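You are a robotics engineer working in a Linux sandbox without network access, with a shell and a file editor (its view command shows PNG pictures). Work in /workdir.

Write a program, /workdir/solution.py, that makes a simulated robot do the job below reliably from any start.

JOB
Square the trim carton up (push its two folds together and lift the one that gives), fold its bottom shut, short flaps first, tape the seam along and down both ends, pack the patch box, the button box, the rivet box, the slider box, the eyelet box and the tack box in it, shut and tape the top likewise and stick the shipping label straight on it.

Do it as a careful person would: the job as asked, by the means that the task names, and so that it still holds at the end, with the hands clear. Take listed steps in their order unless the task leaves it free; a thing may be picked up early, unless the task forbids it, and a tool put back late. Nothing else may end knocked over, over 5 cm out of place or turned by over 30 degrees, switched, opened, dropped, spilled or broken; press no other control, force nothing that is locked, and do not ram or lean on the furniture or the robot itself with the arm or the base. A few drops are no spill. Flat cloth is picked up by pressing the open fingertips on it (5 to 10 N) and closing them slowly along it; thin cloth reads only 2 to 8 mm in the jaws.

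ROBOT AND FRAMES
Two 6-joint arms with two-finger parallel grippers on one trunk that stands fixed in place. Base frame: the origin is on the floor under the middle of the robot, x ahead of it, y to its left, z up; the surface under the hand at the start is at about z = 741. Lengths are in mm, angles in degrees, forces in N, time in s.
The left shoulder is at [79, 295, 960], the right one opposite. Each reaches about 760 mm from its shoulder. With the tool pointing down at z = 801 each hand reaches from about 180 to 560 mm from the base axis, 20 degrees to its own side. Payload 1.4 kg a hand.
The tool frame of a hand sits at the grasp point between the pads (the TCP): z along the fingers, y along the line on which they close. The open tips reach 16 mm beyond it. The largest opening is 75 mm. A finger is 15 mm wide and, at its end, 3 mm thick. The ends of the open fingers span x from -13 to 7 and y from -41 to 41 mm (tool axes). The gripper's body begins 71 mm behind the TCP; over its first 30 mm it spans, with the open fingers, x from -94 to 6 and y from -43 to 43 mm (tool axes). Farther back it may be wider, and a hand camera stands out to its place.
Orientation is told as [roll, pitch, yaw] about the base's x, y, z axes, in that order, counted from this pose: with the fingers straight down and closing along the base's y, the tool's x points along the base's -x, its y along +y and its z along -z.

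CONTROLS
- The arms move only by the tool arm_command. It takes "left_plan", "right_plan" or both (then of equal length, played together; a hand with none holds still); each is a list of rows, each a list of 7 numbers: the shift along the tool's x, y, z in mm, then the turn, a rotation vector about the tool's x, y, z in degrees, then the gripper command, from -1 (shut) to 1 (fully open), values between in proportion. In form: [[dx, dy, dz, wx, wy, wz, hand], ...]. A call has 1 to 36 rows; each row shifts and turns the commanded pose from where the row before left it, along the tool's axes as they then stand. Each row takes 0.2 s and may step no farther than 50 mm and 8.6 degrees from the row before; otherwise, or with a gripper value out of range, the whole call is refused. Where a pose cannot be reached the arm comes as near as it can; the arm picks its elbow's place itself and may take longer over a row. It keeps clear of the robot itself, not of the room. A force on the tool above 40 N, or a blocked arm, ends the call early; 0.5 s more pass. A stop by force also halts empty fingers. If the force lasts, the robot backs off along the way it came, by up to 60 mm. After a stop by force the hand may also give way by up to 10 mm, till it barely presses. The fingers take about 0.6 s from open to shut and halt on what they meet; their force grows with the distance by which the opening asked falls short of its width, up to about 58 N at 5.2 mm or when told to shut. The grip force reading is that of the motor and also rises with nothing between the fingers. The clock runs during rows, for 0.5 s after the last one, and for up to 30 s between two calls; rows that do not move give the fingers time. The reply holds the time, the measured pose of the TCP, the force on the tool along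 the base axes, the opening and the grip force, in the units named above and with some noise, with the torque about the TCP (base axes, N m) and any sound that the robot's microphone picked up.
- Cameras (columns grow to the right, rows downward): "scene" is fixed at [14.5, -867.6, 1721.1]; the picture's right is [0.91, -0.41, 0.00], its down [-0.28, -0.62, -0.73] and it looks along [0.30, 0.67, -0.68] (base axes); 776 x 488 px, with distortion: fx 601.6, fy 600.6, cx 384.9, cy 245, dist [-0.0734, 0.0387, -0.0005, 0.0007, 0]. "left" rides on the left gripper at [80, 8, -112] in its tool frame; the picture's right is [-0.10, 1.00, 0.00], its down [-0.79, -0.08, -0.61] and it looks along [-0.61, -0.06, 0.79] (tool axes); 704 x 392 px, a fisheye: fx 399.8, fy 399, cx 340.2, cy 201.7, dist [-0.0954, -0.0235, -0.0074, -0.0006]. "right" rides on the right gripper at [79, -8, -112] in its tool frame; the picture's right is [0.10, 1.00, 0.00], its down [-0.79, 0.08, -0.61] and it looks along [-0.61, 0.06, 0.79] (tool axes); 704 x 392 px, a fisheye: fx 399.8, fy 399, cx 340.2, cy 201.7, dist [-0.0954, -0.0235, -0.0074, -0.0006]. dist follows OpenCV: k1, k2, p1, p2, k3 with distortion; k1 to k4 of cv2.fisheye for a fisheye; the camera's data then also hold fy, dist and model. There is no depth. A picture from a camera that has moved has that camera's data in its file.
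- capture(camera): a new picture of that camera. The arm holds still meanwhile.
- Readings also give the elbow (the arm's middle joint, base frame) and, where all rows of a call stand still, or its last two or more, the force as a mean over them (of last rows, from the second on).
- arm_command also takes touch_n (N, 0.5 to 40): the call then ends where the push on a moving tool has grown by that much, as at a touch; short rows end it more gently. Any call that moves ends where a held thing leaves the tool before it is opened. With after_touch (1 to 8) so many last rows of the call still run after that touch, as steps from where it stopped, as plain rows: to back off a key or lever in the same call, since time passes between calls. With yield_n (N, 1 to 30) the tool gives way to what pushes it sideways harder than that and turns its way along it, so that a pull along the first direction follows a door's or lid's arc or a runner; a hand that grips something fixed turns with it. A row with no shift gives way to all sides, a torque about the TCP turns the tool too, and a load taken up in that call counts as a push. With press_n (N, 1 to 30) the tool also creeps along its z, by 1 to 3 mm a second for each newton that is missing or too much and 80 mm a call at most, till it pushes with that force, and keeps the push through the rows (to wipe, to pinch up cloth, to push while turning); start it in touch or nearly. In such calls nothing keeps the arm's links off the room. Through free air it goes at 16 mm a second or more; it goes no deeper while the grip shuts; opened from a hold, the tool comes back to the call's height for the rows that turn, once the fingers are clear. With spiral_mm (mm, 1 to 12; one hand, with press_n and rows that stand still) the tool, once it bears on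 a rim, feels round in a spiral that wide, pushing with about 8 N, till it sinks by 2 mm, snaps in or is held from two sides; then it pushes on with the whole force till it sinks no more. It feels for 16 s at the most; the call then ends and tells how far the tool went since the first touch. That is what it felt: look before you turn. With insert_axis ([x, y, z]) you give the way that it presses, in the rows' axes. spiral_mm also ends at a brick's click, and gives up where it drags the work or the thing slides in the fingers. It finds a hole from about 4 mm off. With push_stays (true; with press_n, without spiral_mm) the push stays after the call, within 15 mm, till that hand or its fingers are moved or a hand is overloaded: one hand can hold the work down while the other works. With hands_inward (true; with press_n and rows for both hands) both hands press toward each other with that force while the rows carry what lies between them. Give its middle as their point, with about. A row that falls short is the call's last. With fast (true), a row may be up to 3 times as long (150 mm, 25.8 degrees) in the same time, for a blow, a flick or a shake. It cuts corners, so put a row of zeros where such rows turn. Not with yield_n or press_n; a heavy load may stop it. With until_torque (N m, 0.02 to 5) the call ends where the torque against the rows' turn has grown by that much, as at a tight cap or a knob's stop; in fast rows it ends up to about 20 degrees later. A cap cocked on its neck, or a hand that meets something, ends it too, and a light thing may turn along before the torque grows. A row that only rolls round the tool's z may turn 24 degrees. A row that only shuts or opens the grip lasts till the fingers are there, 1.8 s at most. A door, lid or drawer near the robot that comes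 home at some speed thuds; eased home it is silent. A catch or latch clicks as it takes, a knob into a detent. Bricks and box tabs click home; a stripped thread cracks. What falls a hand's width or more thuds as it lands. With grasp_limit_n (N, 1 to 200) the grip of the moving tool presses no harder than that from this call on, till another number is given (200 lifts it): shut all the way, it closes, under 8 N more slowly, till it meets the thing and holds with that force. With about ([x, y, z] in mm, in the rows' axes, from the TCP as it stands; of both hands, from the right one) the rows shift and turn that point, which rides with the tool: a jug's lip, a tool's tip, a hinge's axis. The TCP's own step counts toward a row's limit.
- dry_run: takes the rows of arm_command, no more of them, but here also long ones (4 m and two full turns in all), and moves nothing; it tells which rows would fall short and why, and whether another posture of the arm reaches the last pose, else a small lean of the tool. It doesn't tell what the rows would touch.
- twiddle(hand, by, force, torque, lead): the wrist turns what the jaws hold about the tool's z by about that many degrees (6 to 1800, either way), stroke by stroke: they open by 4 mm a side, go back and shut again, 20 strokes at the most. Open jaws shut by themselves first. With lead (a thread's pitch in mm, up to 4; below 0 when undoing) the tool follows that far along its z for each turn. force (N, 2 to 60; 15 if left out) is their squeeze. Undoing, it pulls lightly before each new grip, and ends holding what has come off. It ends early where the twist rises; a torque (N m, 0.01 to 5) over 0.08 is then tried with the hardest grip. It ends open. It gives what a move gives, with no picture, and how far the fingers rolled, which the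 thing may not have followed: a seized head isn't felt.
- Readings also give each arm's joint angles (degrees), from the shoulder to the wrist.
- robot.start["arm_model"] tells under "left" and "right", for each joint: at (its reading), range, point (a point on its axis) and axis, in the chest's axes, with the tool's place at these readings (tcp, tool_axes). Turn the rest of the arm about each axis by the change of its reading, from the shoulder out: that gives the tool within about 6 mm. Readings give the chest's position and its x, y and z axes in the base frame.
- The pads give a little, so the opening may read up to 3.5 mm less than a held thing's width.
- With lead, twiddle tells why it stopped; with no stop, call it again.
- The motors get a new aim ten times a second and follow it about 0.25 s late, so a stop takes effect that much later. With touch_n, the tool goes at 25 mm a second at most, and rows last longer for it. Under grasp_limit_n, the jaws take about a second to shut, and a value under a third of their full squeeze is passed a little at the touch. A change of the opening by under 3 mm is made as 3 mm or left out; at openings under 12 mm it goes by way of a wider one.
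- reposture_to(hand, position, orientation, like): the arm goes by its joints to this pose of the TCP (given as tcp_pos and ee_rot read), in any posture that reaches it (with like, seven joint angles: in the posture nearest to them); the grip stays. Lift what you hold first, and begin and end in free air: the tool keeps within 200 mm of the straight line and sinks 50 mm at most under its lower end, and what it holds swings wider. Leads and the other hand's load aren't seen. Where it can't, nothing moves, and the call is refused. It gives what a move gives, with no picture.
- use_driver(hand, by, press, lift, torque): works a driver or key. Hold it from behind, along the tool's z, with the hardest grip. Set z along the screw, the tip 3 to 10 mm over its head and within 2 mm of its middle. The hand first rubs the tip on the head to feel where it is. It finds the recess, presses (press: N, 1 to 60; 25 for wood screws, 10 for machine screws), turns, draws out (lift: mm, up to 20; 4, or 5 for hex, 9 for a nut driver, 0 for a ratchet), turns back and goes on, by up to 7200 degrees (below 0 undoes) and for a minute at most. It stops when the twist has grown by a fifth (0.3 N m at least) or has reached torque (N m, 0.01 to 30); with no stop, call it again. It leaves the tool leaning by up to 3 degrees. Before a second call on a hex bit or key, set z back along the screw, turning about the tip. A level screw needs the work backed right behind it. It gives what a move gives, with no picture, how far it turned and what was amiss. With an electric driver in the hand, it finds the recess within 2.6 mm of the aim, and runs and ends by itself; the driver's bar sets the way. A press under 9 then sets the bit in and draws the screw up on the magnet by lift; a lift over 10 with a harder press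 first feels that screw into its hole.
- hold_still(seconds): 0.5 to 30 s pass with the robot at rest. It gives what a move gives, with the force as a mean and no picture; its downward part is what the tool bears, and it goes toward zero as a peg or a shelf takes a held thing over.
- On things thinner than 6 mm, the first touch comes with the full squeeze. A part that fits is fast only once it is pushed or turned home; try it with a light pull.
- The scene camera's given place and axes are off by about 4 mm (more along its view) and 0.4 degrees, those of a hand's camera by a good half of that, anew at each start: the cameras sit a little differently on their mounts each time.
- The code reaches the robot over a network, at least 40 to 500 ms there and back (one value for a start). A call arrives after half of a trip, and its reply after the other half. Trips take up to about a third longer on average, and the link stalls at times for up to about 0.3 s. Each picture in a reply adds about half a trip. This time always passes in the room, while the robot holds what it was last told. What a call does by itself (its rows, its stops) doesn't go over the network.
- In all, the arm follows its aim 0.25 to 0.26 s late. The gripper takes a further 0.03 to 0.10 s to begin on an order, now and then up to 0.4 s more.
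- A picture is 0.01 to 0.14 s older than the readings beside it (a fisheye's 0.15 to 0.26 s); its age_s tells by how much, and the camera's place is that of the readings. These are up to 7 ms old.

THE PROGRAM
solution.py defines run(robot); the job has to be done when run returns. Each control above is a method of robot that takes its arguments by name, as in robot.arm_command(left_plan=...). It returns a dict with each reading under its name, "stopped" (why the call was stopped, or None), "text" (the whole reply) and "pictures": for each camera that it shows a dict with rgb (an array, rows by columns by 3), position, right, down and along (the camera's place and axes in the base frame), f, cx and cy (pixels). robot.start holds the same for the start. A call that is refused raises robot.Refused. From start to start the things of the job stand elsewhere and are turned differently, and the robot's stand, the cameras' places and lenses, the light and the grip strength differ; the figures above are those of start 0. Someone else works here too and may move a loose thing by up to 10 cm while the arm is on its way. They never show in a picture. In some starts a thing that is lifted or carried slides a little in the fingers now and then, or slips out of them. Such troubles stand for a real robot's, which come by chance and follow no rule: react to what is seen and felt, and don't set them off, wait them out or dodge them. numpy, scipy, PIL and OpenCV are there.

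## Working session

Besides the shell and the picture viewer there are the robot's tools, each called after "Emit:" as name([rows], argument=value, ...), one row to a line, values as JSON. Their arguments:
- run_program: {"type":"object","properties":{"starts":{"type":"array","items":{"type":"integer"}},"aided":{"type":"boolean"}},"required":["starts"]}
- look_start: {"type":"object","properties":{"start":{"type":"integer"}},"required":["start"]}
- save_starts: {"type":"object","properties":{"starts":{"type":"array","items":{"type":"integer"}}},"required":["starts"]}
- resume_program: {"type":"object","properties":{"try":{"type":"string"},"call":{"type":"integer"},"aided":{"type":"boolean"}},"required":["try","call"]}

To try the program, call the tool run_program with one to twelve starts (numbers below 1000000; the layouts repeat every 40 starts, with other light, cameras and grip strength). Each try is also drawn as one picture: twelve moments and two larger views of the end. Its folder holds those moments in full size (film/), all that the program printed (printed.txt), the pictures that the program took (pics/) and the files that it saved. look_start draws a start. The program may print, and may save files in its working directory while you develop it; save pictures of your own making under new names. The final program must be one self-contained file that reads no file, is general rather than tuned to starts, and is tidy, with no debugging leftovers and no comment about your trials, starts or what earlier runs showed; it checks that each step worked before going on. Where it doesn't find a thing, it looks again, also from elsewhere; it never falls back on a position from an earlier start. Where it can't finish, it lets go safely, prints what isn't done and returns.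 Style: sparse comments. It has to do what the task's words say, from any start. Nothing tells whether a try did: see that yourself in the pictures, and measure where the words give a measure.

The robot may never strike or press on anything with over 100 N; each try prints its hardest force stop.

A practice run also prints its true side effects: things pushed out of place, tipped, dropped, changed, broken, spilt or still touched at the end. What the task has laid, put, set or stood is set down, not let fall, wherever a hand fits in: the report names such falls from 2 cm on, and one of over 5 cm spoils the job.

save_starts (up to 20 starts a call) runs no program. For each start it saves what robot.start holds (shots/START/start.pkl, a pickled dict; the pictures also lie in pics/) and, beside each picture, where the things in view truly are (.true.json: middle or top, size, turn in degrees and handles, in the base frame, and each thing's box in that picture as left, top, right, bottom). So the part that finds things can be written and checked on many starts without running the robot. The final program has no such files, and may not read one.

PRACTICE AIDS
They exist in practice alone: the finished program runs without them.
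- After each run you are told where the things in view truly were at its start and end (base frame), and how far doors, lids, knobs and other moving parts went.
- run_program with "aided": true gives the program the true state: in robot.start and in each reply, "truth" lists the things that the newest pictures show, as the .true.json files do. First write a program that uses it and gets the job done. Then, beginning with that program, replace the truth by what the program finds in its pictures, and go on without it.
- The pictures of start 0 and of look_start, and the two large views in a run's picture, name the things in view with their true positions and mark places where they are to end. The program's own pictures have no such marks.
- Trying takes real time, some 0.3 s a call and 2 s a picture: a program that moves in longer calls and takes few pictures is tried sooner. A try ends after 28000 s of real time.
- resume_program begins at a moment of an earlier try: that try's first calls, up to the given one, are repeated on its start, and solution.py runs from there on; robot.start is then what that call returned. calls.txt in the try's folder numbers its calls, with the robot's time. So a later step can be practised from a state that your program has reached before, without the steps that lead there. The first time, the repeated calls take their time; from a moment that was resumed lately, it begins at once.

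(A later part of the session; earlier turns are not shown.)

```bash
cd /workdir; ls -l --time-style=full-iso runs/057*/printed.txt runs/057*/log.txt | awk '{print $7,$9}' | cut -c1-8,19-; sed -n '/== 1/,$p' runs/057_start3/log.txt | sed 's/ fl 0,0,0,0|0,0,0,0//'; echo; sed -n '/== 1/,$p' runs/057_start5/log.txt | sed 's/ fl 0,0,0,0|0,0,0,0//'; cat runs/057_start18/log.txt
```

```text
10:06:30 runs/057_start1/log.txt
10:00:45 runs/057_start1/printed.txt
10:02:43 runs/057_start18/log.txt
10:02:43 runs/057_start18/printed.txt
10:06:57 runs/057_start2/log.txt
10:00:45 runs/057_start2/printed.txt
10:07:15 runs/057_start3/log.txt
10:00:45 runs/057_start3/printed.txt
10:05:18 runs/057_start5/log.txt
10:05:18 runs/057_start5/printed.txt
== 1 make room for the carton: call 83, t=168 (real 129)
#86 both 0 | l u-267 h-1 F 1,-2 | r u196 h0 F 0,-1  >C 409,-103,749 yaw 2 up -1,-100,-1 sh 2
#88 both 3 | l u-267 h-2 F 10,-9 | r u155 h0 F -1,0  >C 407,-91,749 yaw 1 up -1,-100,-1 sh 2
#90 both 8 | l u-264 h-1 F 12,-8 | r u148 h65 F -4,0  >C 407,-82,780 yaw 1 up -16,-99,-1 sh 2
#92 both 12 | l u-265 h-1 F 16,-7 | r u150 h66 F -8,0  >C 407,-82,781 yaw 1 up -16,-99,-1 sh 2
#94 both 15 | l u-265 h-1 F 18,-7 | r u151 h67 F -11,0  >C 407,-82,781 yaw 1 up -16,-99,-1 sh 2
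#96 both 18 | l u-266 h-1 F 21,-7 | r u152 h69 F -14,0  >C 407,-82,782 yaw 1 up -16,-99,-1 sh 2
#98 both 21 | l u-261 h0 F 21,-5 | r u143 h76 F -16,-2  >C 406,-79,788 yaw 1 up 0,-100,-1 sh 30
#100 both 24 | l u-207 h13 F 2,2 | r u65 h104 F -3,0  >C 389,-76,838 yaw 1 up 4,-100,2 sh 77
#102 both 14 | l u-229 h3 F 3,0 | r u86 h76 F 0,0  >C 394,-111,822 yaw 0 up 2,-100,-1 sh 63
#104 both 10 | l u-229 h0 F 0,0 | r u89 h95 F 0,1  >C 396,-104,830 yaw 1 up -6,-100,-2 sh 62
#106 both 7 | l u-231 h0 F -1,-1 | r u67 h124 F 0,0  >C 395,-86,845 yaw 1 up -13,-99,-3 sh 69
#108 both 6 | l u-231 h0 F -2,-1 | r u34 h139 F 0,1  >C 392,-63,850 yaw 0 up -15,-99,-4 sh 83
#110 both 4 | l u-233 h0 F -2,-2 | r u-5 h147 F -1,1  >C 388,-38,850 yaw -2 up -18,-98,-4 sh 98
#112 both 4 | l u-233 h-1 F -3,-2 | r u-37 h149 F 0,0  >C 385,-18,846 yaw -4 up -21,-98,-5 sh 110 fl 0,0,0,0|0,0,1,0
#114 both 3 | l u-238 h-1 F -1,-3 | r u-49 h143 F -3,0  >C 389,-22,821 yaw -4 up 0,-100,1 sh 119
#117 over | l u-355 h56 F 0,0 | r u-108 h97 F -1,-3  >C 388,27,805 yaw -3 up -1,-100,0 sh 135
   #122 C 386,-32,830 yaw -3 up 0,-100,0 sh 89  off -21,23,-1 -5
== 2 square the carton up: call 122, t=230 (real 101)
#122 clamp [49. 48.] ((-1, 15), (-1, 10))
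#125 clamped | l 393,94,846 F 0,-10,-1 | r 388,-161,844 F 0,10,-1  >C 387,-31,830 yaw -2 up -1,-100,0 sh 82
#127 carry 0 | l 390,94,854 F 0,-8,2 | r 385,-161,856 F 0,8,1  >C 383,-30,839 yaw -2 up -2,-100,3 sh 81
#129 carry 1 | l 398,103,858 F 0,-8,2 | r 403,-151,864 F 0,10,-2  >C 396,-19,846 yaw -0 up -4,-100,1 sh 77
#131 carry 4 | l 410,115,860 F 0,-9,0 | r 419,-141,864 F 0,10,-2  >C 410,-9,847 yaw 1 up -3,-100,1 sh 77
#133 carry 7 | l 420,125,860 F 1,-9,1 | r 435,-130,865 F -1,10,-2  >C 424,2,848 yaw 2 up -3,-100,1 sh 76
#135 carry 10 | l 426,125,842 F 1,-10,-1 | r 439,-130,843 F -1,10,-2  >C 428,3,829 yaw 2 up -2,-100,0 sh 75
   #139 C 427,1,827 yaw 1 up 0,-100,0 sh 75  off 2,1,-3 1
#139 clamp [10.  9.] ((-1, 65), (-1, 65))
#142 clamped | l 416,130,830 F 2,-11,-1 | r 425,-129,834 F 2,11,-2  >C 429,1,830 yaw 1 up 0,-100,0 sh 88
#144 carry 0 | l 414,130,842 F 1,-10,0 | r 425,-128,848 F 1,10,-1  >C 427,1,843 yaw 2 up -1,-100,1 sh 88
#146 carry 1 | l 398,128,905 F 0,-9,1 | r 411,-128,907 F -2,8,1  >C 409,1,898 yaw 2 up 0,-86,51 sh 88
#148 carry 4 | l 388,127,930 F 0,-9,1 | r 397,-128,929 F -1,9,1  >C 391,0,918 yaw 2 up 1,-50,87 sh 88
#150 carry 7 | l 381,127,908 F 0,-9,1 | r 385,-127,907 F 0,9,1  >C 376,0,896 yaw 1 up 1,-1,-100 sh 92
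#152 carry 10 | l 382,127,888 F 0,-10,-1 | r 387,-127,888 F 0,10,0  >C 378,0,877 yaw 1 up 0,-1,100 sh 88
   #156 C 378,0,877 yaw 1 up 0,-1,100 sh 88 fl 0,0,1,0|0,0,0,0  off -4,0,0 1
== 3 stand it bottom up: call 156, t=291 (real 88)

== 1 make room for the carton: call 70, t=124 (real 85)
#73 both 0 | l u-265 h0 F 0,-2 | r u192 h0 F 0,0  >C 374,-79,749 yaw 0 up -1,-100,-1 sh 2
#75 both 3 | l u-267 h0 F 12,-11 | r u155 h0 F -1,0  >C 373,-66,749 yaw 0 up -1,-100,-1 sh 2
#77 both 8 | l u-265 h0 F 14,-10 | r u144 h65 F -3,1  >C 372,-56,782 yaw -0 up -17,-99,-1 sh 2
#79 both 12 | l u-266 h0 F 18,-9 | r u143 h68 F -7,0  >C 373,-56,783 yaw -0 up -17,-99,-1 sh 2
#81 both 15 | l u-267 h0 F 21,-9 | r u144 h68 F -10,0  >C 373,-56,784 yaw -0 up -18,-98,-1 sh 2
#83 both 18 | l u-268 h0 F 24,-9 | r u145 h69 F -13,0  >C 373,-56,784 yaw -0 up -18,-98,-1 sh 2
#85 both 21 | l u-269 h0 F 26,-9 | r u145 h70 F -16,0  >C 372,-56,785 yaw -0 up -18,-98,-1 sh 2
#87 both 24 | l u-270 h0 F 29,-9 | r u146 h71 F -19,0  >C 372,-56,785 yaw -0 up -18,-98,-1 sh 2
#89 both 27 | l u-270 h0 F 31,-9 | r u147 h73 F -22,0  >C 372,-56,786 yaw -0 up -19,-98,-1 sh 2
  STOP #90 stopped in row 3 (left hand): the force on the tool passed its limit at 40 N (the readings are from after the stop); the commanded pose is now the mea
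  KEY #90 stops so far 1, the hardest at 40 N
  KEY #90 stopped in row 3 (left hand) the force on the tool passed its limit at 40 N (the readings are from after the stop); the commanded pose is now the measured one
#91 both 30 | l u-244 h0 F 0,0 | r u126 h77 F 0,0  >C 364,-60,798 yaw 1 up -1,-100,1 sh 37 fl 0,0,0,0|0,0,1,0
  KEY #92 stops so far 1, the hardest at 40 N
#93 both 14 | l u-244 h0 F 9,-3 | r u102 h84 F -2,-5  >C 364,-50,811 yaw 1 up 0,-100,0 sh 51
  KEY #94 stops so far 1, the hardest at 40 N
#95 both 10 | l u-242 h0 F 6,-3 | r u86 h104 F 0,0  >C 366,-39,821 yaw 2 up -1,-100,-1 sh 60 fl 0,0,0,0|0,0,1,0
  KEY #96 stops so far 1, the hardest at 40 N
#97 both 7 | l u-242 h0 F 3,-3 | r u64 h130 F 0,-1  >C 365,-24,833 yaw 2 up -5,-100,-2 sh 69 fl 0,0,0,0|0,0,1,0
  KEY #98 stops so far 1, the hardest at 40 N
#99 both 6 | l u-241 h0 F 2,-3 | r u29 h150 F 0,-3  >C 365,-2,841 yaw 2 up -8,-100,-1 sh 82 fl 0,0,0,0|0,0,1,0
  KEY #100 stops so far 1, the hardest at 40 N
#101 both 4 | l u-241 h0 F 1,-4 | r u-11 h161 F 0,-4  >C 364,21,844 yaw 1 up -11,-99,-1 sh 95 fl 0,0,0,0|0,0,1,0
  KEY #102 stops so far 1, the hardest at 40 N
#103 both 4 | l u-241 h0 F 0,-4 | r u-46 h158 F 0,-3  >C 362,40,840 yaw 1 up -12,-99,-1 sh 108 fl 0,0,0,0|0,0,1,0
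  KEY #104 stops so far 1, the hardest at 40 N
#105 both 3 | l u-241 h0 F 0,-4 | r u-67 h151 F 0,-3  >C 357,48,831 yaw -1 up -9,-100,-4 sh 117 fl 0,0,0,0|0,2,1,0
  KEY #106 stops so far 1, the hardest at 40 N
  KEY #107 stops so far 1, the hardest at 40 N
#108 over | l u-358 h53 F 0,0 | r u-123 h104 F 0,-5  >C 356,129,820 yaw -3 up 0,-100,0 sh 119 fl 0,0,0,0|0,1,0,0
  KEY #109 stops so far 1, the hardest at 40 N
  KEY #110 stops so far 1, the hardest at 40 N
  KEY #111 stops so far 1, the hardest at 40 N
   #113 C 352,52,819 yaw -4 up 0,-100,0 sh 60  off -21,46,-11 -4
== 2 square the carton up: call 113, t=179 (real 94)
#113 clamp [49. 46.] ((-1, 10), (-1, 0))
  KEY #114 stops so far 1, the hardest at 40 N
#30 calibration: 3886 pairs, median miss 0.60 px
   gun 403,-533,769 -4.0 0 None
== 0 look the table over: call 30, t=46 (real 66)
#30 shift rivet box left (1, 1, 0, 0) from [425. 262.] to [430. 380.] room 28
   rivet box off 0,0,0 -0 tilt 0
#40 picked rivet box (1, 1, 0, 0) w 41.5 41.5
   rivet box off 5,1,0 0 tilt 0
#45 shift patch box left (1, -1, 35, -15) from [592.  93.] to [390. 480.] room 33
   patch box off 0,0,0 0 tilt 0
#54 picked patch box (1, -1, 35, -15) w 52.3 52.3
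  STOP #55 stopped in row 6 (left hand): the held thing left the tool; the commanded pose is now the measured one
  KEY #55 stopped in row 6 (left hand) the held thing left the tool; the commanded pose is now the measured one
```

```bash
cd /workdir && grep -h -E "both (1[2-9]|2.|3.) |over|== 2|off" runs/057_start[12]/log.txt | grep -v box | cut -c1-130; ls runs/057_start18/film runs/057_start18/pics | grep -v json | tail -22 | tr '\n' ' '; python3 - <<'E'
import cv2,glob,numpy as np
fs=sorted(glob.glob('runs/057_start18/film/*'))
ims=[cv2.imread(f) for f in fs[-3:]]; print([i.shape for i in ims],fs[-3:])
ps=sorted(glob.glob('runs/057_start18/pics/*left.png'))[-2:]
ims+= [cv2.imread(f) for f in ps]
ims=[cv2.resize(i,(704,int(i.shape[0]*704/i.shape[1]))) for i in ims[1:]]
h=max(i.shape[0] for i in ims); ims=[np.pad(i,((0,h-i.shape[0]),(0,0),(0,0))) for i in ims]
cv2.imwrite('tmp/m.png',np.vstack([np.hstack(ims[:2]),np.hstack(ims[2:])]))
E
```

```text
== 0 look the table over: call 30, t=46 (real 65)
   #84 C 374,-88,749 yaw -3 up -1,-100,-1 sh 2 fl 0,0,0,0|0,0,0,0  off -11,-8,2 -3
#93 both 12 | l u-265 h0 F 16,-8 | r u144 h69 F -7,0  >C 374,-65,783 yaw -4 up -18,-98,0 sh 2 fl 0,0,0,0|0,0,0,0
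#95 both 15 | l u-266 h0 F 19,-8 | r u145 h70 F -11,0  >C 374,-65,784 yaw -4 up -18,-98,1 sh 2 fl 0,0,0,0|0,0,0,0
#97 both 18 | l u-267 h0 F 21,-8 | r u145 h71 F -14,-1  >C 374,-64,785 yaw -4 up -18,-98,1 sh 2 fl 0,0,0,0|0,0,0,0
#99 both 21 | l u-268 h0 F 24,-7 | r u146 h72 F -17,-1  >C 374,-64,785 yaw -4 up -18,-98,1 sh 2 fl 0,0,0,0|0,0,0,0
#101 both 24 | l u-269 h0 F 27,-7 | r u146 h73 F -20,-1  >C 374,-64,786 yaw -4 up -19,-98,1 sh 2 fl 0,0,0,0|0,0,0,0
#103 both 27 | l u-202 h15 F 3,4 | r u71 h104 F -4,2  >C 355,-62,841 yaw -2 up 5,-100,-6 sh 78 fl 0,0,0,0|0,0,0,0
#105 both 14 | l u-229 h2 F 3,0 | r u94 h77 F 0,0  >C 344,-103,819 yaw 0 up 0,-100,-2 sh 59 fl 0,0,0,0|0,0,0,0
#120 over | l u-353 h57 F -1,0 | r u-111 h99 F -1,-3  >C 340,37,804 yaw -1 up 0,-100,0 sh 135 fl 0,0,0,0|0,1,0,0
   #125 C 339,-27,830 yaw -1 up 0,-100,0 sh 87 fl 0,0,0,0|0,1,0,0  off -37,17,-1 2
== 2 square the carton up: call 125, t=201 (real 87)
   #142 C 429,0,830 yaw 0 up 0,-100,0 sh 87 fl 0,0,0,0|0,1,0,0  off 4,0,-1 0
   #159 C 378,-1,877 yaw 1 up 0,0,100 sh 88 fl 0,0,1,0|0,1,0,0  off -4,-1,1 1
== 0 look the table over: call 30, t=52 (real 69)
   #83 C 360,-93,748 yaw -3 up 0,-100,0 sh 2 fl 0,0,0,0|0,0,0,0  off 5,2,1 -3
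#92 both 12 | l u-262 h0 F 16,-8 | r u149 h66 F -8,0  >C 360,-73,781 yaw -3 up -15,-99,1 sh 2 fl 0,0,0,0|0,0,0,0
#94 both 15 | l u-263 h0 F 18,-7 | r u149 h67 F -11,0  >C 360,-72,781 yaw -3 up -16,-99,1 sh 2 fl 0,0,0,0|0,0,0,0
#96 both 18 | l u-264 h0 F 21,-7 | r u150 h68 F -14,0  >C 360,-72,782 yaw -3 up -16,-99,1 sh 2 fl 0,0,0,0|0,0,0,0
#98 both 21 | l u-265 h0 F 23,-7 | r u151 h69 F -17,0  >C 360,-72,783 yaw -3 up -16,-99,1 sh 2 fl 0,0,0,0|0,0,0,0
#100 both 24 | l u-258 h0 F 22,-5 | r u139 h81 F -19,-4  >C 351,-71,824 yaw -2 up 4,-100,0 sh 64 fl 0,0,0,0|0,0,0,0
#102 both 14 | l u-223 h2 F 0,0 | r u100 h75 F 0,1  >C 353,-59,822 yaw -2 up -3,-100,2 sh 55 fl 0,0,0,0|0,0,0,0
#117 over | l u-352 h57 F -1,0 | r u-113 h96 F -1,-3  >C 355,98,805 yaw -2 up -1,-100,0 sh 135 fl 0,0,0,0|0,1,0,0
   #122 C 353,34,830 yaw -2 up 0,-100,0 sh 88 fl 0,0,0,0|0,0,0,0  off -12,29,-1 1
== 2 square the carton up: call 122, t=211 (real 95)
   #139 C 429,1,830 yaw 1 up 0,-100,0 sh 85 fl 0,0,0,0|0,1,0,0  off 4,1,-1 1
   #156 C 377,-1,877 yaw 2 up 0,-1,100 sh 87 fl 0,0,1,0|0,1,0,0  off -5,-1,0 2
003_right.png 006_left.png 007_right.png 009_left.png 010_right.png 013_left.png 014_right.png 017_left.png 018_right.png 021_left.png 022_right.png 025_left.png 026_right.png 028_left.png 029_right.png 032_left.png 033_right.png 035_left.png 036_right.png 040_left.png 055_left.png 058_left.png [(400, 640, 3), (400, 640, 3), (400, 640, 3)] ['runs/057_start18/film/09_82s.png', 'runs/057_start18/film/10_92s.png', 'runs/057_start18/film/11_95s.png']
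```

View /workdir/tmp/m.png

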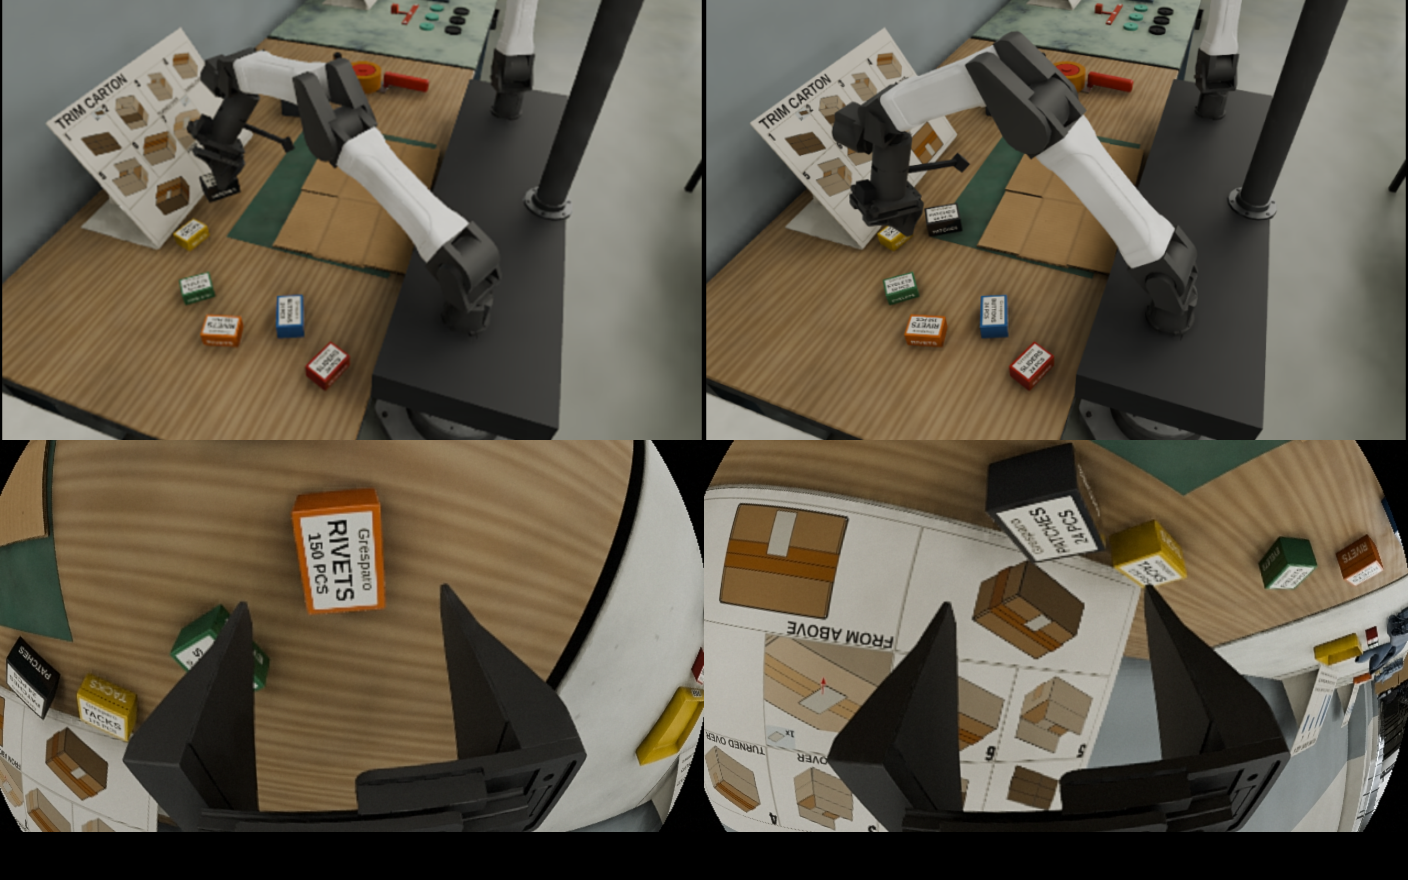

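```bash
cd /workdir && python3 - <<'E'
import json,numpy as np
for r,ns in (('057_start5',range(76,92,2)),('057_start1',range(96,104,2)),('057_start2',range(95,101,2))):
    for x in map(json.loads,open('runs/%s/state.txt'%r)):
        if x['n'] in ns: L=x['last']; print(r[-6:],x['n'],L['left_force'],round(np.linalg.norm(L['left_force'])),L['right_force'],round(np.linalg.norm(L['right_force'])))
E
for s in 0 1 2 3 5 18; do python3 -c "
import json;print($s,json.load(open('shots/$s/pics/000_scene.json'))['position'])"; done
```

```text
start5 76 [-2.0, 12.1, 9.1] 15 [-2.1, -4.1, -1.0] 5
start5 78 [-2.7, 17.3, 7.4] 19 [0.9, -8.8, -0.6] 9
start5 80 [-1.4, 20.0, 7.3] 21 [1.2, -13.0, 0.2] 13
start5 82 [-1.0, 20.6, 6.9] 22 [3.7, -17.5, 0.7] 18
start5 84 [-3.4, 22.6, 6.5] 24 [1.7, -17.8, 1.3] 18
start5 86 [-1.2, 27.3, 6.8] 28 [1.1, -23.4, 1.6] 23
start5 88 [-0.7, 28.5, 6.5] 29 [0.2, -23.5, 3.8] 24
start5 90 [0.1, 0.6, -1.8] 2 [-1.5, -0.7, 0.1] 2
start1 96 [-0.4, 19.6, 7.0] 21 [-1.6, -13.8, 0.6] 14
start1 98 [1.3, 23.0, 6.1] 24 [-1.9, -16.0, 0.8] 16
start1 100 [0.9, 24.7, 7.3] 26 [-1.1, -20.6, 0.8] 21
start1 102 [-0.2, 1.5, 1.0] 2 [0.8, -1.4, 1.0] 2
start2 95 [1.1, 21.0, 6.5] 22 [-1.8, -14.8, 1.6] 15
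start2 97 [3.4, 25.1, 7.5] 26 [0.3, -18.2, 2.0] 18
start2 99 [1.1, 20.0, 5.1] 21 [-0.2, -20.7, 7.2] 22
0 [14.5, -867.6, 1721.1]
1 [47.9, 792.3, 1376.7]
2 [31.1, -679.2, 1415.8]
3 [337.9, -586.1, 1708.1]
5 [268.2, 762.3, 1590.9]
18 [92.8, 764.5, 1457.4]
```

```bash
cd /workdir && grep -h " shift " tmp/mock_*.txt | grep -v ", 0) from" | cut -c1-100; grep -h " shift " tmp/mock_*.txt | sed 's/.*box \(.*\) from.*/\1/' | sort | uniq -c | sort -rn | head -20; grep " shift " tmp/mock_6.txt tmp/mock_8.txt | cut -c10-; python3 - <<'E'
exec(open('/workdir/tmp/env.py').read())
for s in (6,8):
    j=world(s); print(s,j.table.edge,I(j.table.leaflet[0][0]),{n[:3]:(I(b[0][:2]),round(heading(b[1][:,0]))) for n,b in j.boxes.items()})
E
```

```text
#80 shift eyelet box right (0, 1, 35, 15) from [615. -11.] to [410. 200.] room 18
#56 shift eyelet box left (1, 1, 42, 15) from [572. -55.] to [330. 440.] room 18
#43 shift patch box left (1, -1, 42, -15) from [592.  93.] to [390. 480.] room 28
#302 shift patch box left (1, 1, 50, 15) from [710. 221.] to [610. 380.] room 8
#30 shift tack box left (1, -1, 42, 30) from [708. 171.] to [430. 300.] room 18
     31 left (1, 1, 0, 0)
     20 left (1, -1, 0, 0)
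      7 left (1, -1, 15, 0)
      5 left (1, 1, 35, 0)
      4 left (1, 1, 15, 0)
      4 left (0, -1, 42, 0)
      3 left (1, 1, 25, 0)
      3 left (0, 1, 0, 0)
      3 left (0, -1, 25, 0)
      2 left (0, -1, 0, 0)
      1 right (1, 1, 35, 0)
      1 right (0, 1, 35, 15)
      1 right (0, 1, 35, 0)
      1 left (1, 1, 50, 15)
      1 left (1, 1, 42, 15)
      1 left (1, 1, 42, 0)
      1 left (1, -1, 42, 30)
      1 left (1, -1, 42, -15)
      1 left (1, -1, 35, 0)
      1 left (0, 1, 35, 0)
6.txt:#30 shift button box left (1, 1, 0, 0) from [389. 138.] to [430. 380.] room 31
6.txt:#43 shift rivet box left (1, 1, 0, 0) from [449. 224.] to [390. 480.] room 28
6.txt:#55 shift patch box left (1, -1, 15, 0) from [575. 169.] to [490. 300.] room 23
6.txt:#80 shift eyelet box left (1, -1, 15, 0) from [591. 302.] to [330. 400.] room 21
8.txt:#30 shift button box right (1, 1, 35, 0) from [229. 138.] to [430. 140.] room 27
8.txt:#43 shift slider box left (1, 1, 0, 0) from [345. 192.] to [410. 380.] room 28
8.txt:#56 shift button box left (1, 1, 0, 0) from [430. 140.] to [330. 440.] room 36
8.txt:#69 shift patch box left (1, 1, 0, 0) from [538. 180.] to [490. 440.] room 21
8.txt:#81 shift tack box left (0, 1, 35, 0) from [565. -18.] to [430. 300.] room 18
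6 521 790,-69,781 {'pat': ('575,169', 164), 'but': ('389,138', 0), 'riv': ('449,224', -52), 'sli': ('294,305', 178), 'eye': ('591,302', 178), 'tac': ('679,185', 3)}
8 492 730,-98,781 {'pat': ('538,180', -111), 'but': ('229,138', 151), 'riv': ('507,343', -122), 'sli': ('345,192', 60), 'eye': ('276,301', -40), 'tac': ('565,-18', 16)}
```

```bash
cd /workdir && cat > tmp/w2.py <<'E'
exec(open('/workdir/tmp/env.py').read())
j=world(8); a=j.arms
a.room['boxes']=[]
def rooms(x0,x1,cap=False):
    j.expect(Carton((0,0,0),lying(0)).rested((x0,0),lying(0)))
    c=Clamp(j.carton,0,(x1,0),np.round(turn(EY,90)@lying(0)))
    with a.supposing(SHUT,'carton'):
        return [(how[1],round(a.ease('left',p))) for how,p in c.options('left') if how[0]==-1 and 45<=how[1]<=80]
for x0,x1 in ((425,382),(440,382),(410,382),(425,400),(425,365)): print(x0,x1,rooms(x0,x1))
for y in (280,300,320,340,360):
    out=[]
    for x in range(230,560,40):
        a.room['boxes']=[box_at('patch box',x,y,90)]; out.append(max(r for _,r in rooms(425,382)))
    print(y,out)
a.room['boxes']=[]
# notch reach
for place in ((400,-95),(355,-95),(310,-110),(400,-140),(400,-50)):
    plan=Squaring(j.carton.rested(place,lying(0))); out=[]
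    for roll in (22,):
      for pitch in (0,-10,-20,-30):
        def notch(t):
            u=171*cos(t)+3*sin(t)-26*min(0.4,cos(t)/sin(t)); return (*plan.finger(u,170*sin(t)-21,roll,pitch,V(-3,-37.5,16))[0][:2],OPEN)
        with a.supposing(OPEN,'carton','table','feeder','leaflet'):
            out.append((pitch,[round(a.ease('right',[notch(t)])) for t in (8,30,60,90,110,135)]))
    print(place,out)
E
python3 tmp/w2.py
```

```text
425 382 [(80, -31), (75, -9), (70, 4), (65, 6), (60, 0), (55, -7), (50, -13), (45, -20)]
440 382 [(80, -31), (75, -9), (70, 7), (65, 6), (60, 0), (55, -7), (50, -13), (45, -20)]
410 382 [(80, -31), (75, -12), (70, 1), (65, 6), (60, 0), (55, -7), (50, -13), (45, -20)]
425 400 [(80, -31), (75, -9), (70, 4), (65, 2), (60, -5), (55, -12), (50, -19), (45, -27)]
425 365 [(80, -31), (75, -9), (70, 4), (65, 9), (60, 3), (55, -3), (50, -9), (45, -15)]
280 [0, -7, -7, 6, 6, 6, 6, 6, 6]
300 [3, 0, 0, 6, 6, 6, 6, 6, 6]
320 [6, 6, 6, 6, 6, 6, 6, 6, 6]
340 [6, 6, 6, 6, 6, 6, 6, 6, 6]
360 [6, 6, 6, 6, 6, 6, 6, 6, 6]
(400, -95) [(0, [48, 38, 30, 28, 30, 37]), (-10, [56, 53, 44, 42, 44, 51]), (-20, [43, 47, 54, 55, 57, 65]), (-30, [32, 35, 43, 51, 55, 57])]
(355, -95) [(0, [54, 43, 34, 33, 36, 44]), (-10, [44, 48, 46, 45, 48, 56]), (-20, [32, 36, 44, 52, 56, 57]), (-30, [19, 25, 34, 42, 47, 49])]
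(310, -110) [(0, [45, 45, 36, 35, 40, 49]), (-10, [-2, 37, 45, 46, 50, 55]), (-20, [-41, 27, 35, 42, 46, 47]), (-30, [-68, -21, 25, 34, 37, 39])]
(400, -140) [(0, [44, 35, 27, 26, 30, 38]), (-10, [59, 49, 41, 40, 44, 52]), (-20, [46, 49, 54, 54, 57, 61]), (-30, [35, 37, 42, 48, 50, 50])]
(400, -50) [(0, [51, 41, 31, 28, 29, 35]), (-10, [55, 56, 46, 42, 43, 49]), (-20, [42, 47, 56, 55, 56, 62]), (-30, [31, 35, 45, 56, 62, 66])]
```

```bash
cd /workdir && cat > tmp/ed.py <<'E'
def sub(f,a,b):
    f='/workdir/'+f; s=open(f).read(); assert s.count(a)==1,(f,a,s.count(a)); open(f,'w').write(s.replace(a,b))
def between(f,a,z,b):
    """replace from the start of a up to (not including) z"""
    f='/workdir/'+f; s=open(f).read(); assert s.count(a)==1,(f,a,s.count(a)); i=s.index(a); j=s.index(z,i+1) if z else len(s); open(f,'w').write(s[:i]+b+s[j:])
E
python3 - <<'E'
exec(open('/workdir/tmp/ed.py').read())
between('src/e_grips.py','class Squaring:','class Clamp:','''class Squaring:
    """Fingertip poses about the lying carton, measured from the crease that stays on the table."""
    PUSHER, PRESSER = V(-3, -37.5, 16), V(-3, 38.5, 16)

    def __init__(self, carton):
        self.right, self.far = -carton.seam, -carton.end
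        self.pivot = V(*carton.centre[:2], TABLE + 1) + self.right * (LONG - SHORT * cos(carton.shear))

    def finger(self, u, h, roll, pitch=0, point=TIP, grip=SHUT):
        R = turn(self.far, roll) @ axes(-EZ, -self.far) @ turn(EY, pitch)
        return (self.pivot + self.right * u + EZ * h - R @ point, R, grip), point

    def left_fold(self, off, h=1, roll=-50):
        return self.finger(-2 * LONG - 3 - off, h, roll)

    def right_fold(self, off, h=1):
        return self.finger(2 * SHORT + off, h, 22, 0, self.PUSHER, OPEN)

    def astride(self, angle, point=PUSHER, off=0, up=0):
        """The open right hand over the risen fold: one finger behind its wall, the other on top."""
        u = 171 * cos(angle) + 3 * sin(angle) - 26 * min(0.4, cos(angle) / sin(angle))
        return self.right_fold(u + off - 2 * SHORT, 170 * sin(angle) - 21 + up)[0], point

    def on_top(self, s, near, pitch, h=8):
        (p, *rest), point = self.finger(-190 if s == "left" else 90, h, -20 * SIGN[s], pitch)
        return (p - self.far * near, *rest), point

    def key_poses(self, s):
        if s == "left":
            return [pose for pose, _ in (self.left_fold(18), self.left_fold(18, 45), self.left_fold(110, 70, -52))]
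        return [pose for pose, _ in (self.right_fold(20), self.right_fold(20, 45), *map(self.astride, (30, 60, 90, 135)))]


''')
between('src/f_job.py','    def square_up(self):','    def clamp(self','''    def square_up(self):
        """Squeezes the folds till the carton gives, leads the right one up and over, and bends it past square."""
        arms, carton = self.arms, self.carton
        plan = Squaring(carton)

        def finger(s, aim, push=0.0, down=0.0):
            return arms.bend(s, aim[0], plan.right * SIGN[s] * push - EZ * down, aim[1])

        def both(left, right, push, down=(4, 0), step=8):
            arms.go(left=finger("left", left, push, down[0]), right=finger("right", right, push, down[1]), step=step)
            note("both %d" % push, self, plan.pivot, plan.right)
            return norm(arms.point("left", TIP) - arms.point("right", plan.PUSHER))

        flat = carton.shear < 20
        start = plan.right_fold(20, 45) if flat else plan.astride(carton.shear, off=25, up=25)
        arms.travel(left=plan.left_fold(18, 45)[0], right=start[0], grip={"left": SHUT, "right": OPEN}, margin=20)
        del arms.room["carton"]
        both(plan.left_fold(18), plan.right_fold(20) if flat else plan.astride(carton.shear, off=15), 0, (3, 2), 15)
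        if flat:
            both(plan.left_fold(0), plan.right_fold(-3), 3, (5, 1))
            span = both(plan.left_fold(0), plan.right_fold(-6, 55), 8)
            if all(both(plan.left_fold(0), plan.right_fold(-6, 55), push, step=5) > span - 7 for push in range(12, 37, 3)):
                note("did not give")
        for angle in (a for a in (35, 48, 62, 76, 90, 100, 108) if a > carton.shear - 5):
            torque = min(700, 16 * angle)
            push = torque * (LONG + SHORT * cos(angle)) / (2 * LONG * SHORT * sin(angle))
            both(plan.left_fold(0, roll=-52), plan.astride(angle), push, (6, torque / (2 * LONG)))
        arms.go(left=[plan.left_fold(45, 25, -56)[0], plan.left_fold(110, 70, -52)[0]],
                right=finger("right", plan.astride(110, plan.PRESSER), 2, 6), step=20)
        note("alone", self, plan.pivot, plan.right)
        arms.go(right=[finger("right", plan.astride(angle, plan.PRESSER), 2.5, 10) for angle in (112, 123, 135)], step=8)
        note("over", self, plan.pivot, plan.right)
        arms.go(right=arms.cmd["right"], rows=12)
        arms.go(right=[finger("right", plan.astride(angle, plan.PRESSER, off, up), 0, down)
                       for angle, off, up, down in ((122, 0, 0, 3), (105, 5, 4, 0), (90, 15, 15, 0), (80, 25, 65, 0))], step=12)
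        self.expect(Carton(carton.centre, carton.R, 85).rested(plan.pivot - plan.right * LONG, carton.R))
        self.watch()

''')
sub('src/b_arms.py','grips = {s: self.grip[s] if grip is None else grip for s in goals}','grips = {s: self.grip[s] if grip is None else grip[s] if isinstance(grip, dict) else grip for s in goals}')
sub('src/f_job.py','''        with self.arms.supposing(SHUT, "carton", "table"):
            near =''','''        with self.arms.supposing(OPEN, "carton", "table"):
            near =''')
sub('src/f_job.py','np.interp(spot[0], (520, 660), (300, 190))','np.interp(spot[0], (520, 660), (300, 190))')
sub('src/f_job.py','''        self.bring((425, 0), lying(0))
        self.tip_over((382, 0))''','''        self.bring((430, -15), lying(0))
        self.tip_over((380, -10))''')
sub('src/b_arms.py','''    def easiest(self, s, options):
        """Of (choice, poses) pairs, the room and the choice of the one with most room."""
        best = -99, None
        for choice, poses in options:
            room = self.ease(s, poses, best[0])
            if room > best[0]:
                best = room, choice
        return best''','''    def easiest(self, s, options, enough=99):
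        """Of (choice, poses) pairs, the room and the choice of the first with enough room, else of the one with most."""
        best = -99, None
        for choice, poses in options:
            room = self.ease(s, poses, best[0]) if best[0] < enough else -99
            if room > best[0]:
                best = room, choice
        return best''')
sub('src/f_job.py','self.arms.easiest(s, clamp.options(s)) for s','self.arms.easiest(s, clamp.options(s), 18 if self.carton.R[2, 1] < -0.5 and self.carton.flaps.max() < 45 else 99) for s')
sub('src/f_job.py','if room < 3:','if room < -4:')
between('src/f_job.py','        note("clamped"','        arms.go(step=12, **poses([(clamp.way[-1], 0, 0)','''        for way in (clamp.way[:5], clamp.way[5:]):
            arms.go(step=14, **poses([(carton, 0, 10) for carton in way]))
            note("carry", self, clamp=clamp)
''')
sub('src/a_math.py','''class Failed(Exception):
    pass
''','''class Failed(Exception):
    pass


class Lost(Failed):
    """A thing is not where it was thought to be."""
''')
sub('src/b_arms.py','''                self.correct(self.error)
                return self.last["stopped"]''','''                self.correct(self.error)
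                if "left the tool" in self.last["stopped"]:
                    raise Lost("a held thing slipped out of the fingers")
                return self.last["stopped"]''')
between('src/h_boxes.py','    def pick(self','    def plan_shift','''    def look_for(self, name):
        """Lets go, and looks the table over till a box is found."""
        arms = self.arms
        for s in SIDES:
            arms.load[s] = NO_LOAD
            if arms.point(s, TIP)[2] < TABLE + 90:
                arms.go(**{s: back(arms.cmd[s], 50, OPEN)})
        self.mind_boxes(name)
        self.park("right")
        for joints in SEARCH:
            arms.travel(left=V(*joints), grip=OPEN, still=2)
            box = find_box([arms.picture("left")], name)
            if box:
                self.boxes[name] = box
                return self.mind_boxes()
        raise Failed("the %s is not to be seen" % name)

    def pick(self, s, name, how):
        """Picks a box up; returns its pose in the hand."""
        arms, guess = self.arms, self.boxes[name]
        self.mind_boxes()
        self.park(OTHER[s])
        arms.travel(grip=OPEN, still=2, **{s: back(box_grip(guess, *how), 85)})
        box = self.boxes[name] = fit_box([arms.picture(s)], name, guess)
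        if norm(box[0] - guess[0]) > 12 or norm(rotvec(box[1] @ guess[1].T)) > 10:
            raise Lost("the %s has been moved" % name)
        self.mind_boxes(name)
        pose = box_grip(box, *how)
        arms.reach(s, back(pose, 30), 3, 20)
        arms.reach(s, pose)
        arms.jaws(s, SHUT, grasp_limit_n=14)
        width = arms.jaws(s, SHUT)
        if not -5 < width - 2 * box[2][how[0]] < 3 + abs(how[3]) / 3:
            raise Lost("the %s is not in the fingers" % name)
        centre, R = in_hand(arms.pose(s), box[0], box[1])
        held = centre * V(1, 0, 1), R
        arms.load[s] = np.array([[*held[0] + R @ ((box[2] - 14) * V(i, j, -1)), 16] for i in (1, -1) for j in (1, -1)])
        arms.go(step=20, **{s: raised(arms.cmd[s], 50)})
        note("picked %s %s w %.1f %.1f" % (name, how, width, arms.width(s)))
        return held

''')
sub('src/h_boxes.py','''                self.set_down(plan[0], name, self.pick(plan[0], name, plan[1]), plan[2])
''','''                try:
                    self.set_down(plan[0], name, self.pick(plan[0], name, plan[1]), plan[2])
                except Lost as e:
                    note("lost: %s" % e)
                    self.look_for(name)
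''')
sub('src/h_boxes.py','goals = [box_at(name, *spot, yaw) for yaw in range(0, 360, 15)]\n                    rooms = [arms.ease(s, approach(box_grip(goal, *how[:3]), 70), 7) for goal in goals]',
 'goals = [box_at(name, *spot, yaw) for yaw in range(0, 360, 15)]\n                    rooms = [arms.ease(s, approach(box_grip(goal, *how), 70), 7) for goal in goals]')
sub('src/h_boxes.py','arms.travel(**{s: raised(pose, 65)})','arms.travel(**{s: raised(pose, 50)})')
sub('src/e_grips.py','def approach(pose, by=85, lift=65):','def approach(pose, by=85, lift=50):')
sub('src/h_boxes.py','''        self.mind_boxes()
        if must and names:
            raise Failed("the %s stays in the way" % names[0])
''','''        self.mind_boxes()
''')
sub('src/h_boxes.py','''        arms.go(left=way[0])

    def pack_all(self):
        self.slide(V(392, 35), -15)
        for name in BOXES:
            self.pack(name)
''','''        arms.go(left=way[0])
        del self.boxes[name]

    def pack_all(self):
        self.slide(V(392, 35), -15)
        for name in BOXES:
            for _ in range(4):
                try:
                    self.pack(name)
                    break
                except Lost as e:
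                    note("lost: %s" % e)
                    self.look_for(name)
''')
sub('src/f_job.py','WATCH, ASIDE = ','SEARCH = ((5, -4, 95, 78, 90, 0), (-25, -4, 95, 78, 90, 0), (34, -11, 96, 71, 83, -16), (5, 25, 65, 80, 90, 0))\nWATCH, ASIDE = ')
sub('devlib.py','    t = seen(views)[name]; return box_at(name, *t["centre"][:2], t["yaw"])','    t = seen(views).get(name)\n    if len(views) == 1: keep("search", views, name); print("   search", name, t and (t["centre"], t["tilt"]))\n    return t and box_at(name, *t["centre"][:2], t["yaw"])')
sub('devlib.py','if k not in KNOWN and not','if k not in KNOWN and not k.startswith("stop") and not')
sub('devlib.py','''            t = _time.time(); step(); REC.write(step=k)
''','''            t = _time.time()
            try: step()
            except Exception as e:
                if REC.mock: raise
                print("FAILED #%d" % REC.n, repr(e), ">".join("%s:%d" % (f.name, f.lineno) for f in traceback.extract_tb(e.__traceback__)[1:])); job.arms.picture("scene"); return False
            REC.write(step=k)
''')
sub('devlib.py','''            print("== %d %s: call %d, t=%.0f (real %.0f)" % (k, what, REC.n, job.arms.last["time_s"], _time.time() - t))
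''','''            print("== %d %s: call %d, t=%.0f (real %.0f)" % (k, what, REC.n, job.arms.last["time_s"], _time.time() - t))
    return True
''')
sub('devlib.py','P = a.point(s, TIP) - pivot; F = a.force(s, TIP);','pt = TIP if s == "left" else Squaring.PUSHER; P = a.point(s, pt) - pivot; F = a.force(s, pt);')
E
sed -i 's/grep clamp \$f/grep "clamp \\[" $f/' report.sh
./allmock.sh "$(seq 0 19)"; ./report.sh "$(seq 0 19)" 2 'load-carton|cam-carton5=[3-9]( l:arm-carton7=[0-9])?$|=[4-9]$'
```

```text
-- 0: Failed: the button box cannot be reached pack> sh32 [ 400.  -140.   746.8] -5 room -5 [25 18][1 5][27 30][27 28][14 14][10 11]
! #300 l:body-boxes1=2
! #333 l:cam-boxes2=3
-- 1: Failed: the button box cannot be reached pack> sh32 [ 385.  -125.   746.8] 0 room 22 [21 27][7 5][27 30][27 28][14 14][10 12]
-- 2: Failed: the patch box cannot be reached pack> sh32 [ 370.  -140.   746.8] -5 room 7 [20 20][7 5][27 30][27 28][14 14][10 12]
-- 3: Failed: the patch box cannot be reached pack> sh32 [ 400.  -140.   746.8] -5 room 23 [18 18][7 5][27 30][27 28][14 14][10 11]
-- 4: Failed: the patch box cannot be reached pack> sh32 [370.  -50.  746.8] 0 room 0 [19 20][7 5][27 30][27 28][14 14][10 11]
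! #160 l:cam-fixed0=2
! #161 l:cam-fixed0=0
-- 5: Failed: the patch box cannot be reached pack> sh32 [385.  -95.  746.8] 0 room 29 [18 18][7 5][27 30][27 28][14 14][10 12]
-- 6: Failed: the patch box cannot be reached pack> sh32 [310.  -95.  746.8] 0 room 24 [28 28][7 5][27 30][27 28][14 14][10 11]
! #299 l:finger-boxes1=-1
! #300 l:finger-boxes1=-5
-- 7: Failed: the patch box cannot be reached pack> sh32 [400.  -95.  746.8] -5 room 23 [20 20][7 5][27 30][27 28][14 14][10 12]
-- 8: Failed: the patch box cannot be reached pack> sh32 [385.  -65.  746.8] -5 room 11 [21 19][7 5][27 30][27 28][14 14][10 12]
-- 9: Failed: the slider box cannot be reached pack> sh32 [ 385.  -110.   746.8] -5 room 25 [22 18][1 5][27 30][27 28][14 14][10 12]
! #336 l:joint=3
-- 10: Failed: the button box cannot be reached pack> sh32 [ 400.  -125.   746.8] 0 room 24 [19 22][1 5][27 30][27 28][14 14][10 12]
! #336 l:joint=3
-- 11: Failed: the button box cannot be reached pack> sh32 [340.  -50.  746.8] 0 room 0 [26 26][-0  5][21 30][27 28][14 14][ 8 12]
! #299 l:finger-boxes3=-7
! #300 l:finger-boxes3=-10
-- 12: Failed: no free way for the arm travel>travel> sh28 [400.  -65.  746.8] 0 room -12 
-- 13: Failed: the patch box cannot be reached pack> sh32 [ 355.  -140.   746.8] 0 room 24 [21 20][7 5][27 30][27 28][14 14][10 12]
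! #318 l:body-boxes0=3
-- 14: Failed: the patch box cannot be reached pack> sh32 [ 310.  -110.   746.8] 0 room 22 [28 28][7 5][27 30][27 28][14 14][10 11]
! #161 l:cam-fixed0=3
-- 15: Failed: the patch box cannot be reached pack> sh28 [400.  -95.  746.8] 0 room 0 [22 22][7 5][27 30][27 28][14 14][10 12]
! #164 l:finger-boxes0=-4
! #165 l:finger-boxes0=-4
-- 16: Failed: the button box cannot be reached pack> sh32 [340.  -80.  746.8] 0 room 3 [26 26][1 5][27 30][27 28][14 14][10 12]
! #300 l:finger-boxes1=-10 l:body-boxes3=6 l:finger-boxes5=3
! #301 l:finger-boxes1=-10 l:finger-boxes5=3
-- 17: Failed: the button box cannot be reached pack> sh32 [ 325.  -140.   746.8] 5 room 14 [24 25][7 5][27 30][27 27][14 14][10 12]
! #164 l:cam-fixed0=-26
! #165 l:cam-fixed0=-34
-- 18: Failed: the patch box cannot be reached pack> sh32 [ 325.  -125.   746.8] 0 room 27 [27 27][7 5][27 29][27 28][14 14][10 11]
-- 19: Failed: the patch box cannot be reached pack> sh32 [ 325.  -140.   746.8] -5 room 8 [22 28][1 5][27 30][27 28][14 14][10 12]
! #336 l:joint=3
```

```bash
cd /workdir && python3 - <<'E'
exec(open('/workdir/tmp/ed.py').read())
sub('mk.py','''s.w[h] = round(37.5 * (r[6] + 1))
''','''s.w[h] = max(round(37.5 * (r[6] + 1)), s.held.get(h, 0))
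                if r[6] > -1: s.held[h] = 0
                elif "grasp_limit_n" in kw:
                    near = [b for b in s.rec.job.boxes.values() if np.linalg.norm(b[0] - p) < 35]
                    s.held[h] = 2 * near[0][2][np.abs(Rm[:, 1] @ near[0][1]).argmax()] if near else 21.8 if h == "right" else 2.5
''')
sub('mk.py','s.start = d; s.t = 0','s.start = d; s.t = 0; s.held = {}')
E
./allmock.sh "$(seq 0 19)"; ./report.sh "$(seq 0 19)" 2 'load-carton|cam-carton5=[3-9]( l:arm-carton7=[0-9])?$|=[4-9]$'
```

```text
-- 0: mock ok, 911 s (cpu 16)  sh5 [400.  -95.  746.8] 0 room 28 [22 22][7 5][27 30][27 28][14 14][10 11]
! #314 l:cam-carton5=4 l:arm-carton7=-1
! #315 l:cam-carton5=4 l:arm-carton7=-1
-- 1: mock ok, 876 s (cpu 15)  sh4 [385.  -95.  746.8] 0 room 22 [21 27][7 5][27 30][27 28][14 14][10 12]
! #286 l:cam-carton5=4 l:arm-carton7=-1
! #287 l:cam-carton5=5 l:arm-carton7=-1
-- 2: mock ok, 864 s (cpu 15)  sh3 [400.  -65.  746.8] 0 room 22 [22 18][7 5][27 30][27 28][14 14][10 12]
! #300 l:cam-carton5=4 l:arm-carton7=-1
! #301 l:cam-carton5=5 l:arm-carton7=-1
-- 3: mock ok, 897 s (cpu 16)  sh5 [400.  -95.  746.8] 0 room 28 [22 22][7 5][27 30][27 28][14 14][10 11]
! #296 l:arm-carton5=7 l:arm-carton6=3 l:cam-fixed0=2
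! #324 l:cam-carton5=4 l:arm-carton7=-1
-- 4: mock ok, 936 s (cpu 16)  sh7 [400.  -95.  746.8] 0 room 28 [22 22][7 5][27 30][27 28][14 14][10 11]
! #78 l:load-boxes0=0
! #79 l:load-boxes0=0
-- 5: mock ok, 856 s (cpu 15)  sh3 [385.  -95.  746.8] 0 room 29 [18 18][7 5][27 30][27 28][14 14][10 12]
! #300 l:cam-carton5=4 l:arm-carton7=-1
! #301 l:cam-carton5=5 l:arm-carton7=-1
-- 6: mock ok, 903 s (cpu 16)  sh5 [400.  -95.  746.8] 0 room 28 [22 22][7 5][27 30][27 28][14 14][10 11]
! #311 l:cam-carton5=4 l:arm-carton7=-1
! #312 l:cam-carton5=5 l:arm-carton7=-1
-- 7: mock ok, 924 s (cpu 16)  sh6 [385.  -95.  746.8] 0 room 29 [20 20][7 5][27 30][27 28][14 14][10 12]
! #313 l:cam-carton5=4 l:arm-carton7=-1
! #314 l:cam-carton5=5 l:arm-carton7=-1
-- 8: mock ok, 912 s (cpu 16)  sh5 [325.  -95.  746.8] 0 room 27 [27 27][7 5][27 30][27 28][14 14][10 12]
! #326 l:cam-carton5=4 l:arm-carton7=-1
! #327 l:cam-carton5=5 l:arm-carton7=-1
-- 9: mock ok, 911 s (cpu 16)  sh5 [385.  -80.  746.8] 0 room 24 [18 18][7 5][27 30][27 28][14 14][10 12]
! #325 l:cam-carton5=4 l:arm-carton7=-1
! #326 l:cam-carton5=5 l:arm-carton7=-1
-- 10: mock ok, 900 s (cpu 16)  sh4 [ 400.  -110.   746.8] 0 room 23 [18 22][7 5][27 30][27 28][14 14][10 12]
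! #314 l:cam-carton5=4 l:arm-carton7=-1
! #315 l:cam-carton5=4 l:arm-carton7=-1
-- 11: mock ok, 863 s (cpu 15)  sh3 [355.  -50.  746.8] 0 room 26 [20 20][7 5][21 30][27 28][14 14][10 12]
! #194 r:load-leaflet2=3
! #301 l:cam-carton5=4 l:arm-carton7=-1
-- 12: mock ok, 956 s (cpu 17)  sh7 [400.  -95.  746.8] 0 room 28 [22 22][7 5][27 30][27 28][14 14][10 12]
! #350 l:cam-carton5=4 l:arm-carton7=-1
! #351 l:cam-carton5=5 l:arm-carton7=-1
-- 13: mock ok, 908 s (cpu 16)  sh5 [370.  -95.  746.8] 0 room 26 [19 19][7 5][27 30][27 28][14 14][10 12]
! #288 l:cam-carton5=4 l:arm-carton7=-1
! #289 l:cam-carton5=5 l:arm-carton7=-1
-- 14: mock ok, 913 s (cpu 16)  sh5 [400.  -95.  746.8] 0 room 28 [22 22][7 5][27 30][27 28][14 14][10 11]
! #313 l:cam-carton5=4 l:arm-carton7=-1
! #314 l:cam-carton5=5 l:arm-carton7=-1
-- 15: mock ok, 902 s (cpu 16)  sh6 [ 400.  -110.   746.8] 0 room 27 [18 20][7 5][27 30][27 28][14 14][10 12]
! #313 l:cam-carton5=4 l:arm-carton7=-1
! #314 l:cam-carton5=5 l:arm-carton7=-1
-- 16: mock ok, 914 s (cpu 16)  sh5 [400.  -95.  746.8] 0 room 28 [22 22][7 5][27 30][27 28][14 14][10 12]
! #314 l:cam-carton5=4 l:arm-carton7=-1
! #315 l:cam-carton5=4 l:arm-carton7=-1
-- 17: mock ok, 911 s (cpu 16)  sh5 [400.  -95.  746.8] 0 room 28 [22 22][7 5][27 30][27 27][14 14][10 12]
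! #325 l:cam-carton5=4 l:arm-carton7=-1
! #326 l:cam-carton5=5 l:arm-carton7=-1
-- 18: mock ok, 867 s (cpu 15)  sh3 [385.  -65.  746.8] 0 room 28 [18 18][7 5][27 29][27 28][14 14][10 11]
! #301 l:cam-carton5=4 l:arm-carton7=-1
! #302 l:cam-carton5=5 l:arm-carton7=-1
-- 19: mock ok, 904 s (cpu 16)  sh5 [400.  -95.  746.8] 0 room 28 [22 22][7 5][27 30][27 28][14 14][10 12]
! #326 l:cam-carton5=4 l:arm-carton7=-1
! #327 l:cam-carton5=5 l:arm-carton7=-1
```

```bash
cd /workdir && cat > t2.py <<'E'
def run(robot):
    global SPY
    job = mkjob(robot)
    if not play(job, 0, 1): return
    SPY = True
    if not play(job, 2, 2): return
    SPY = False
    play(job, 3)
E
NOMOCK=1 python3 mk.py t2.py
```

```text
(no output)
```

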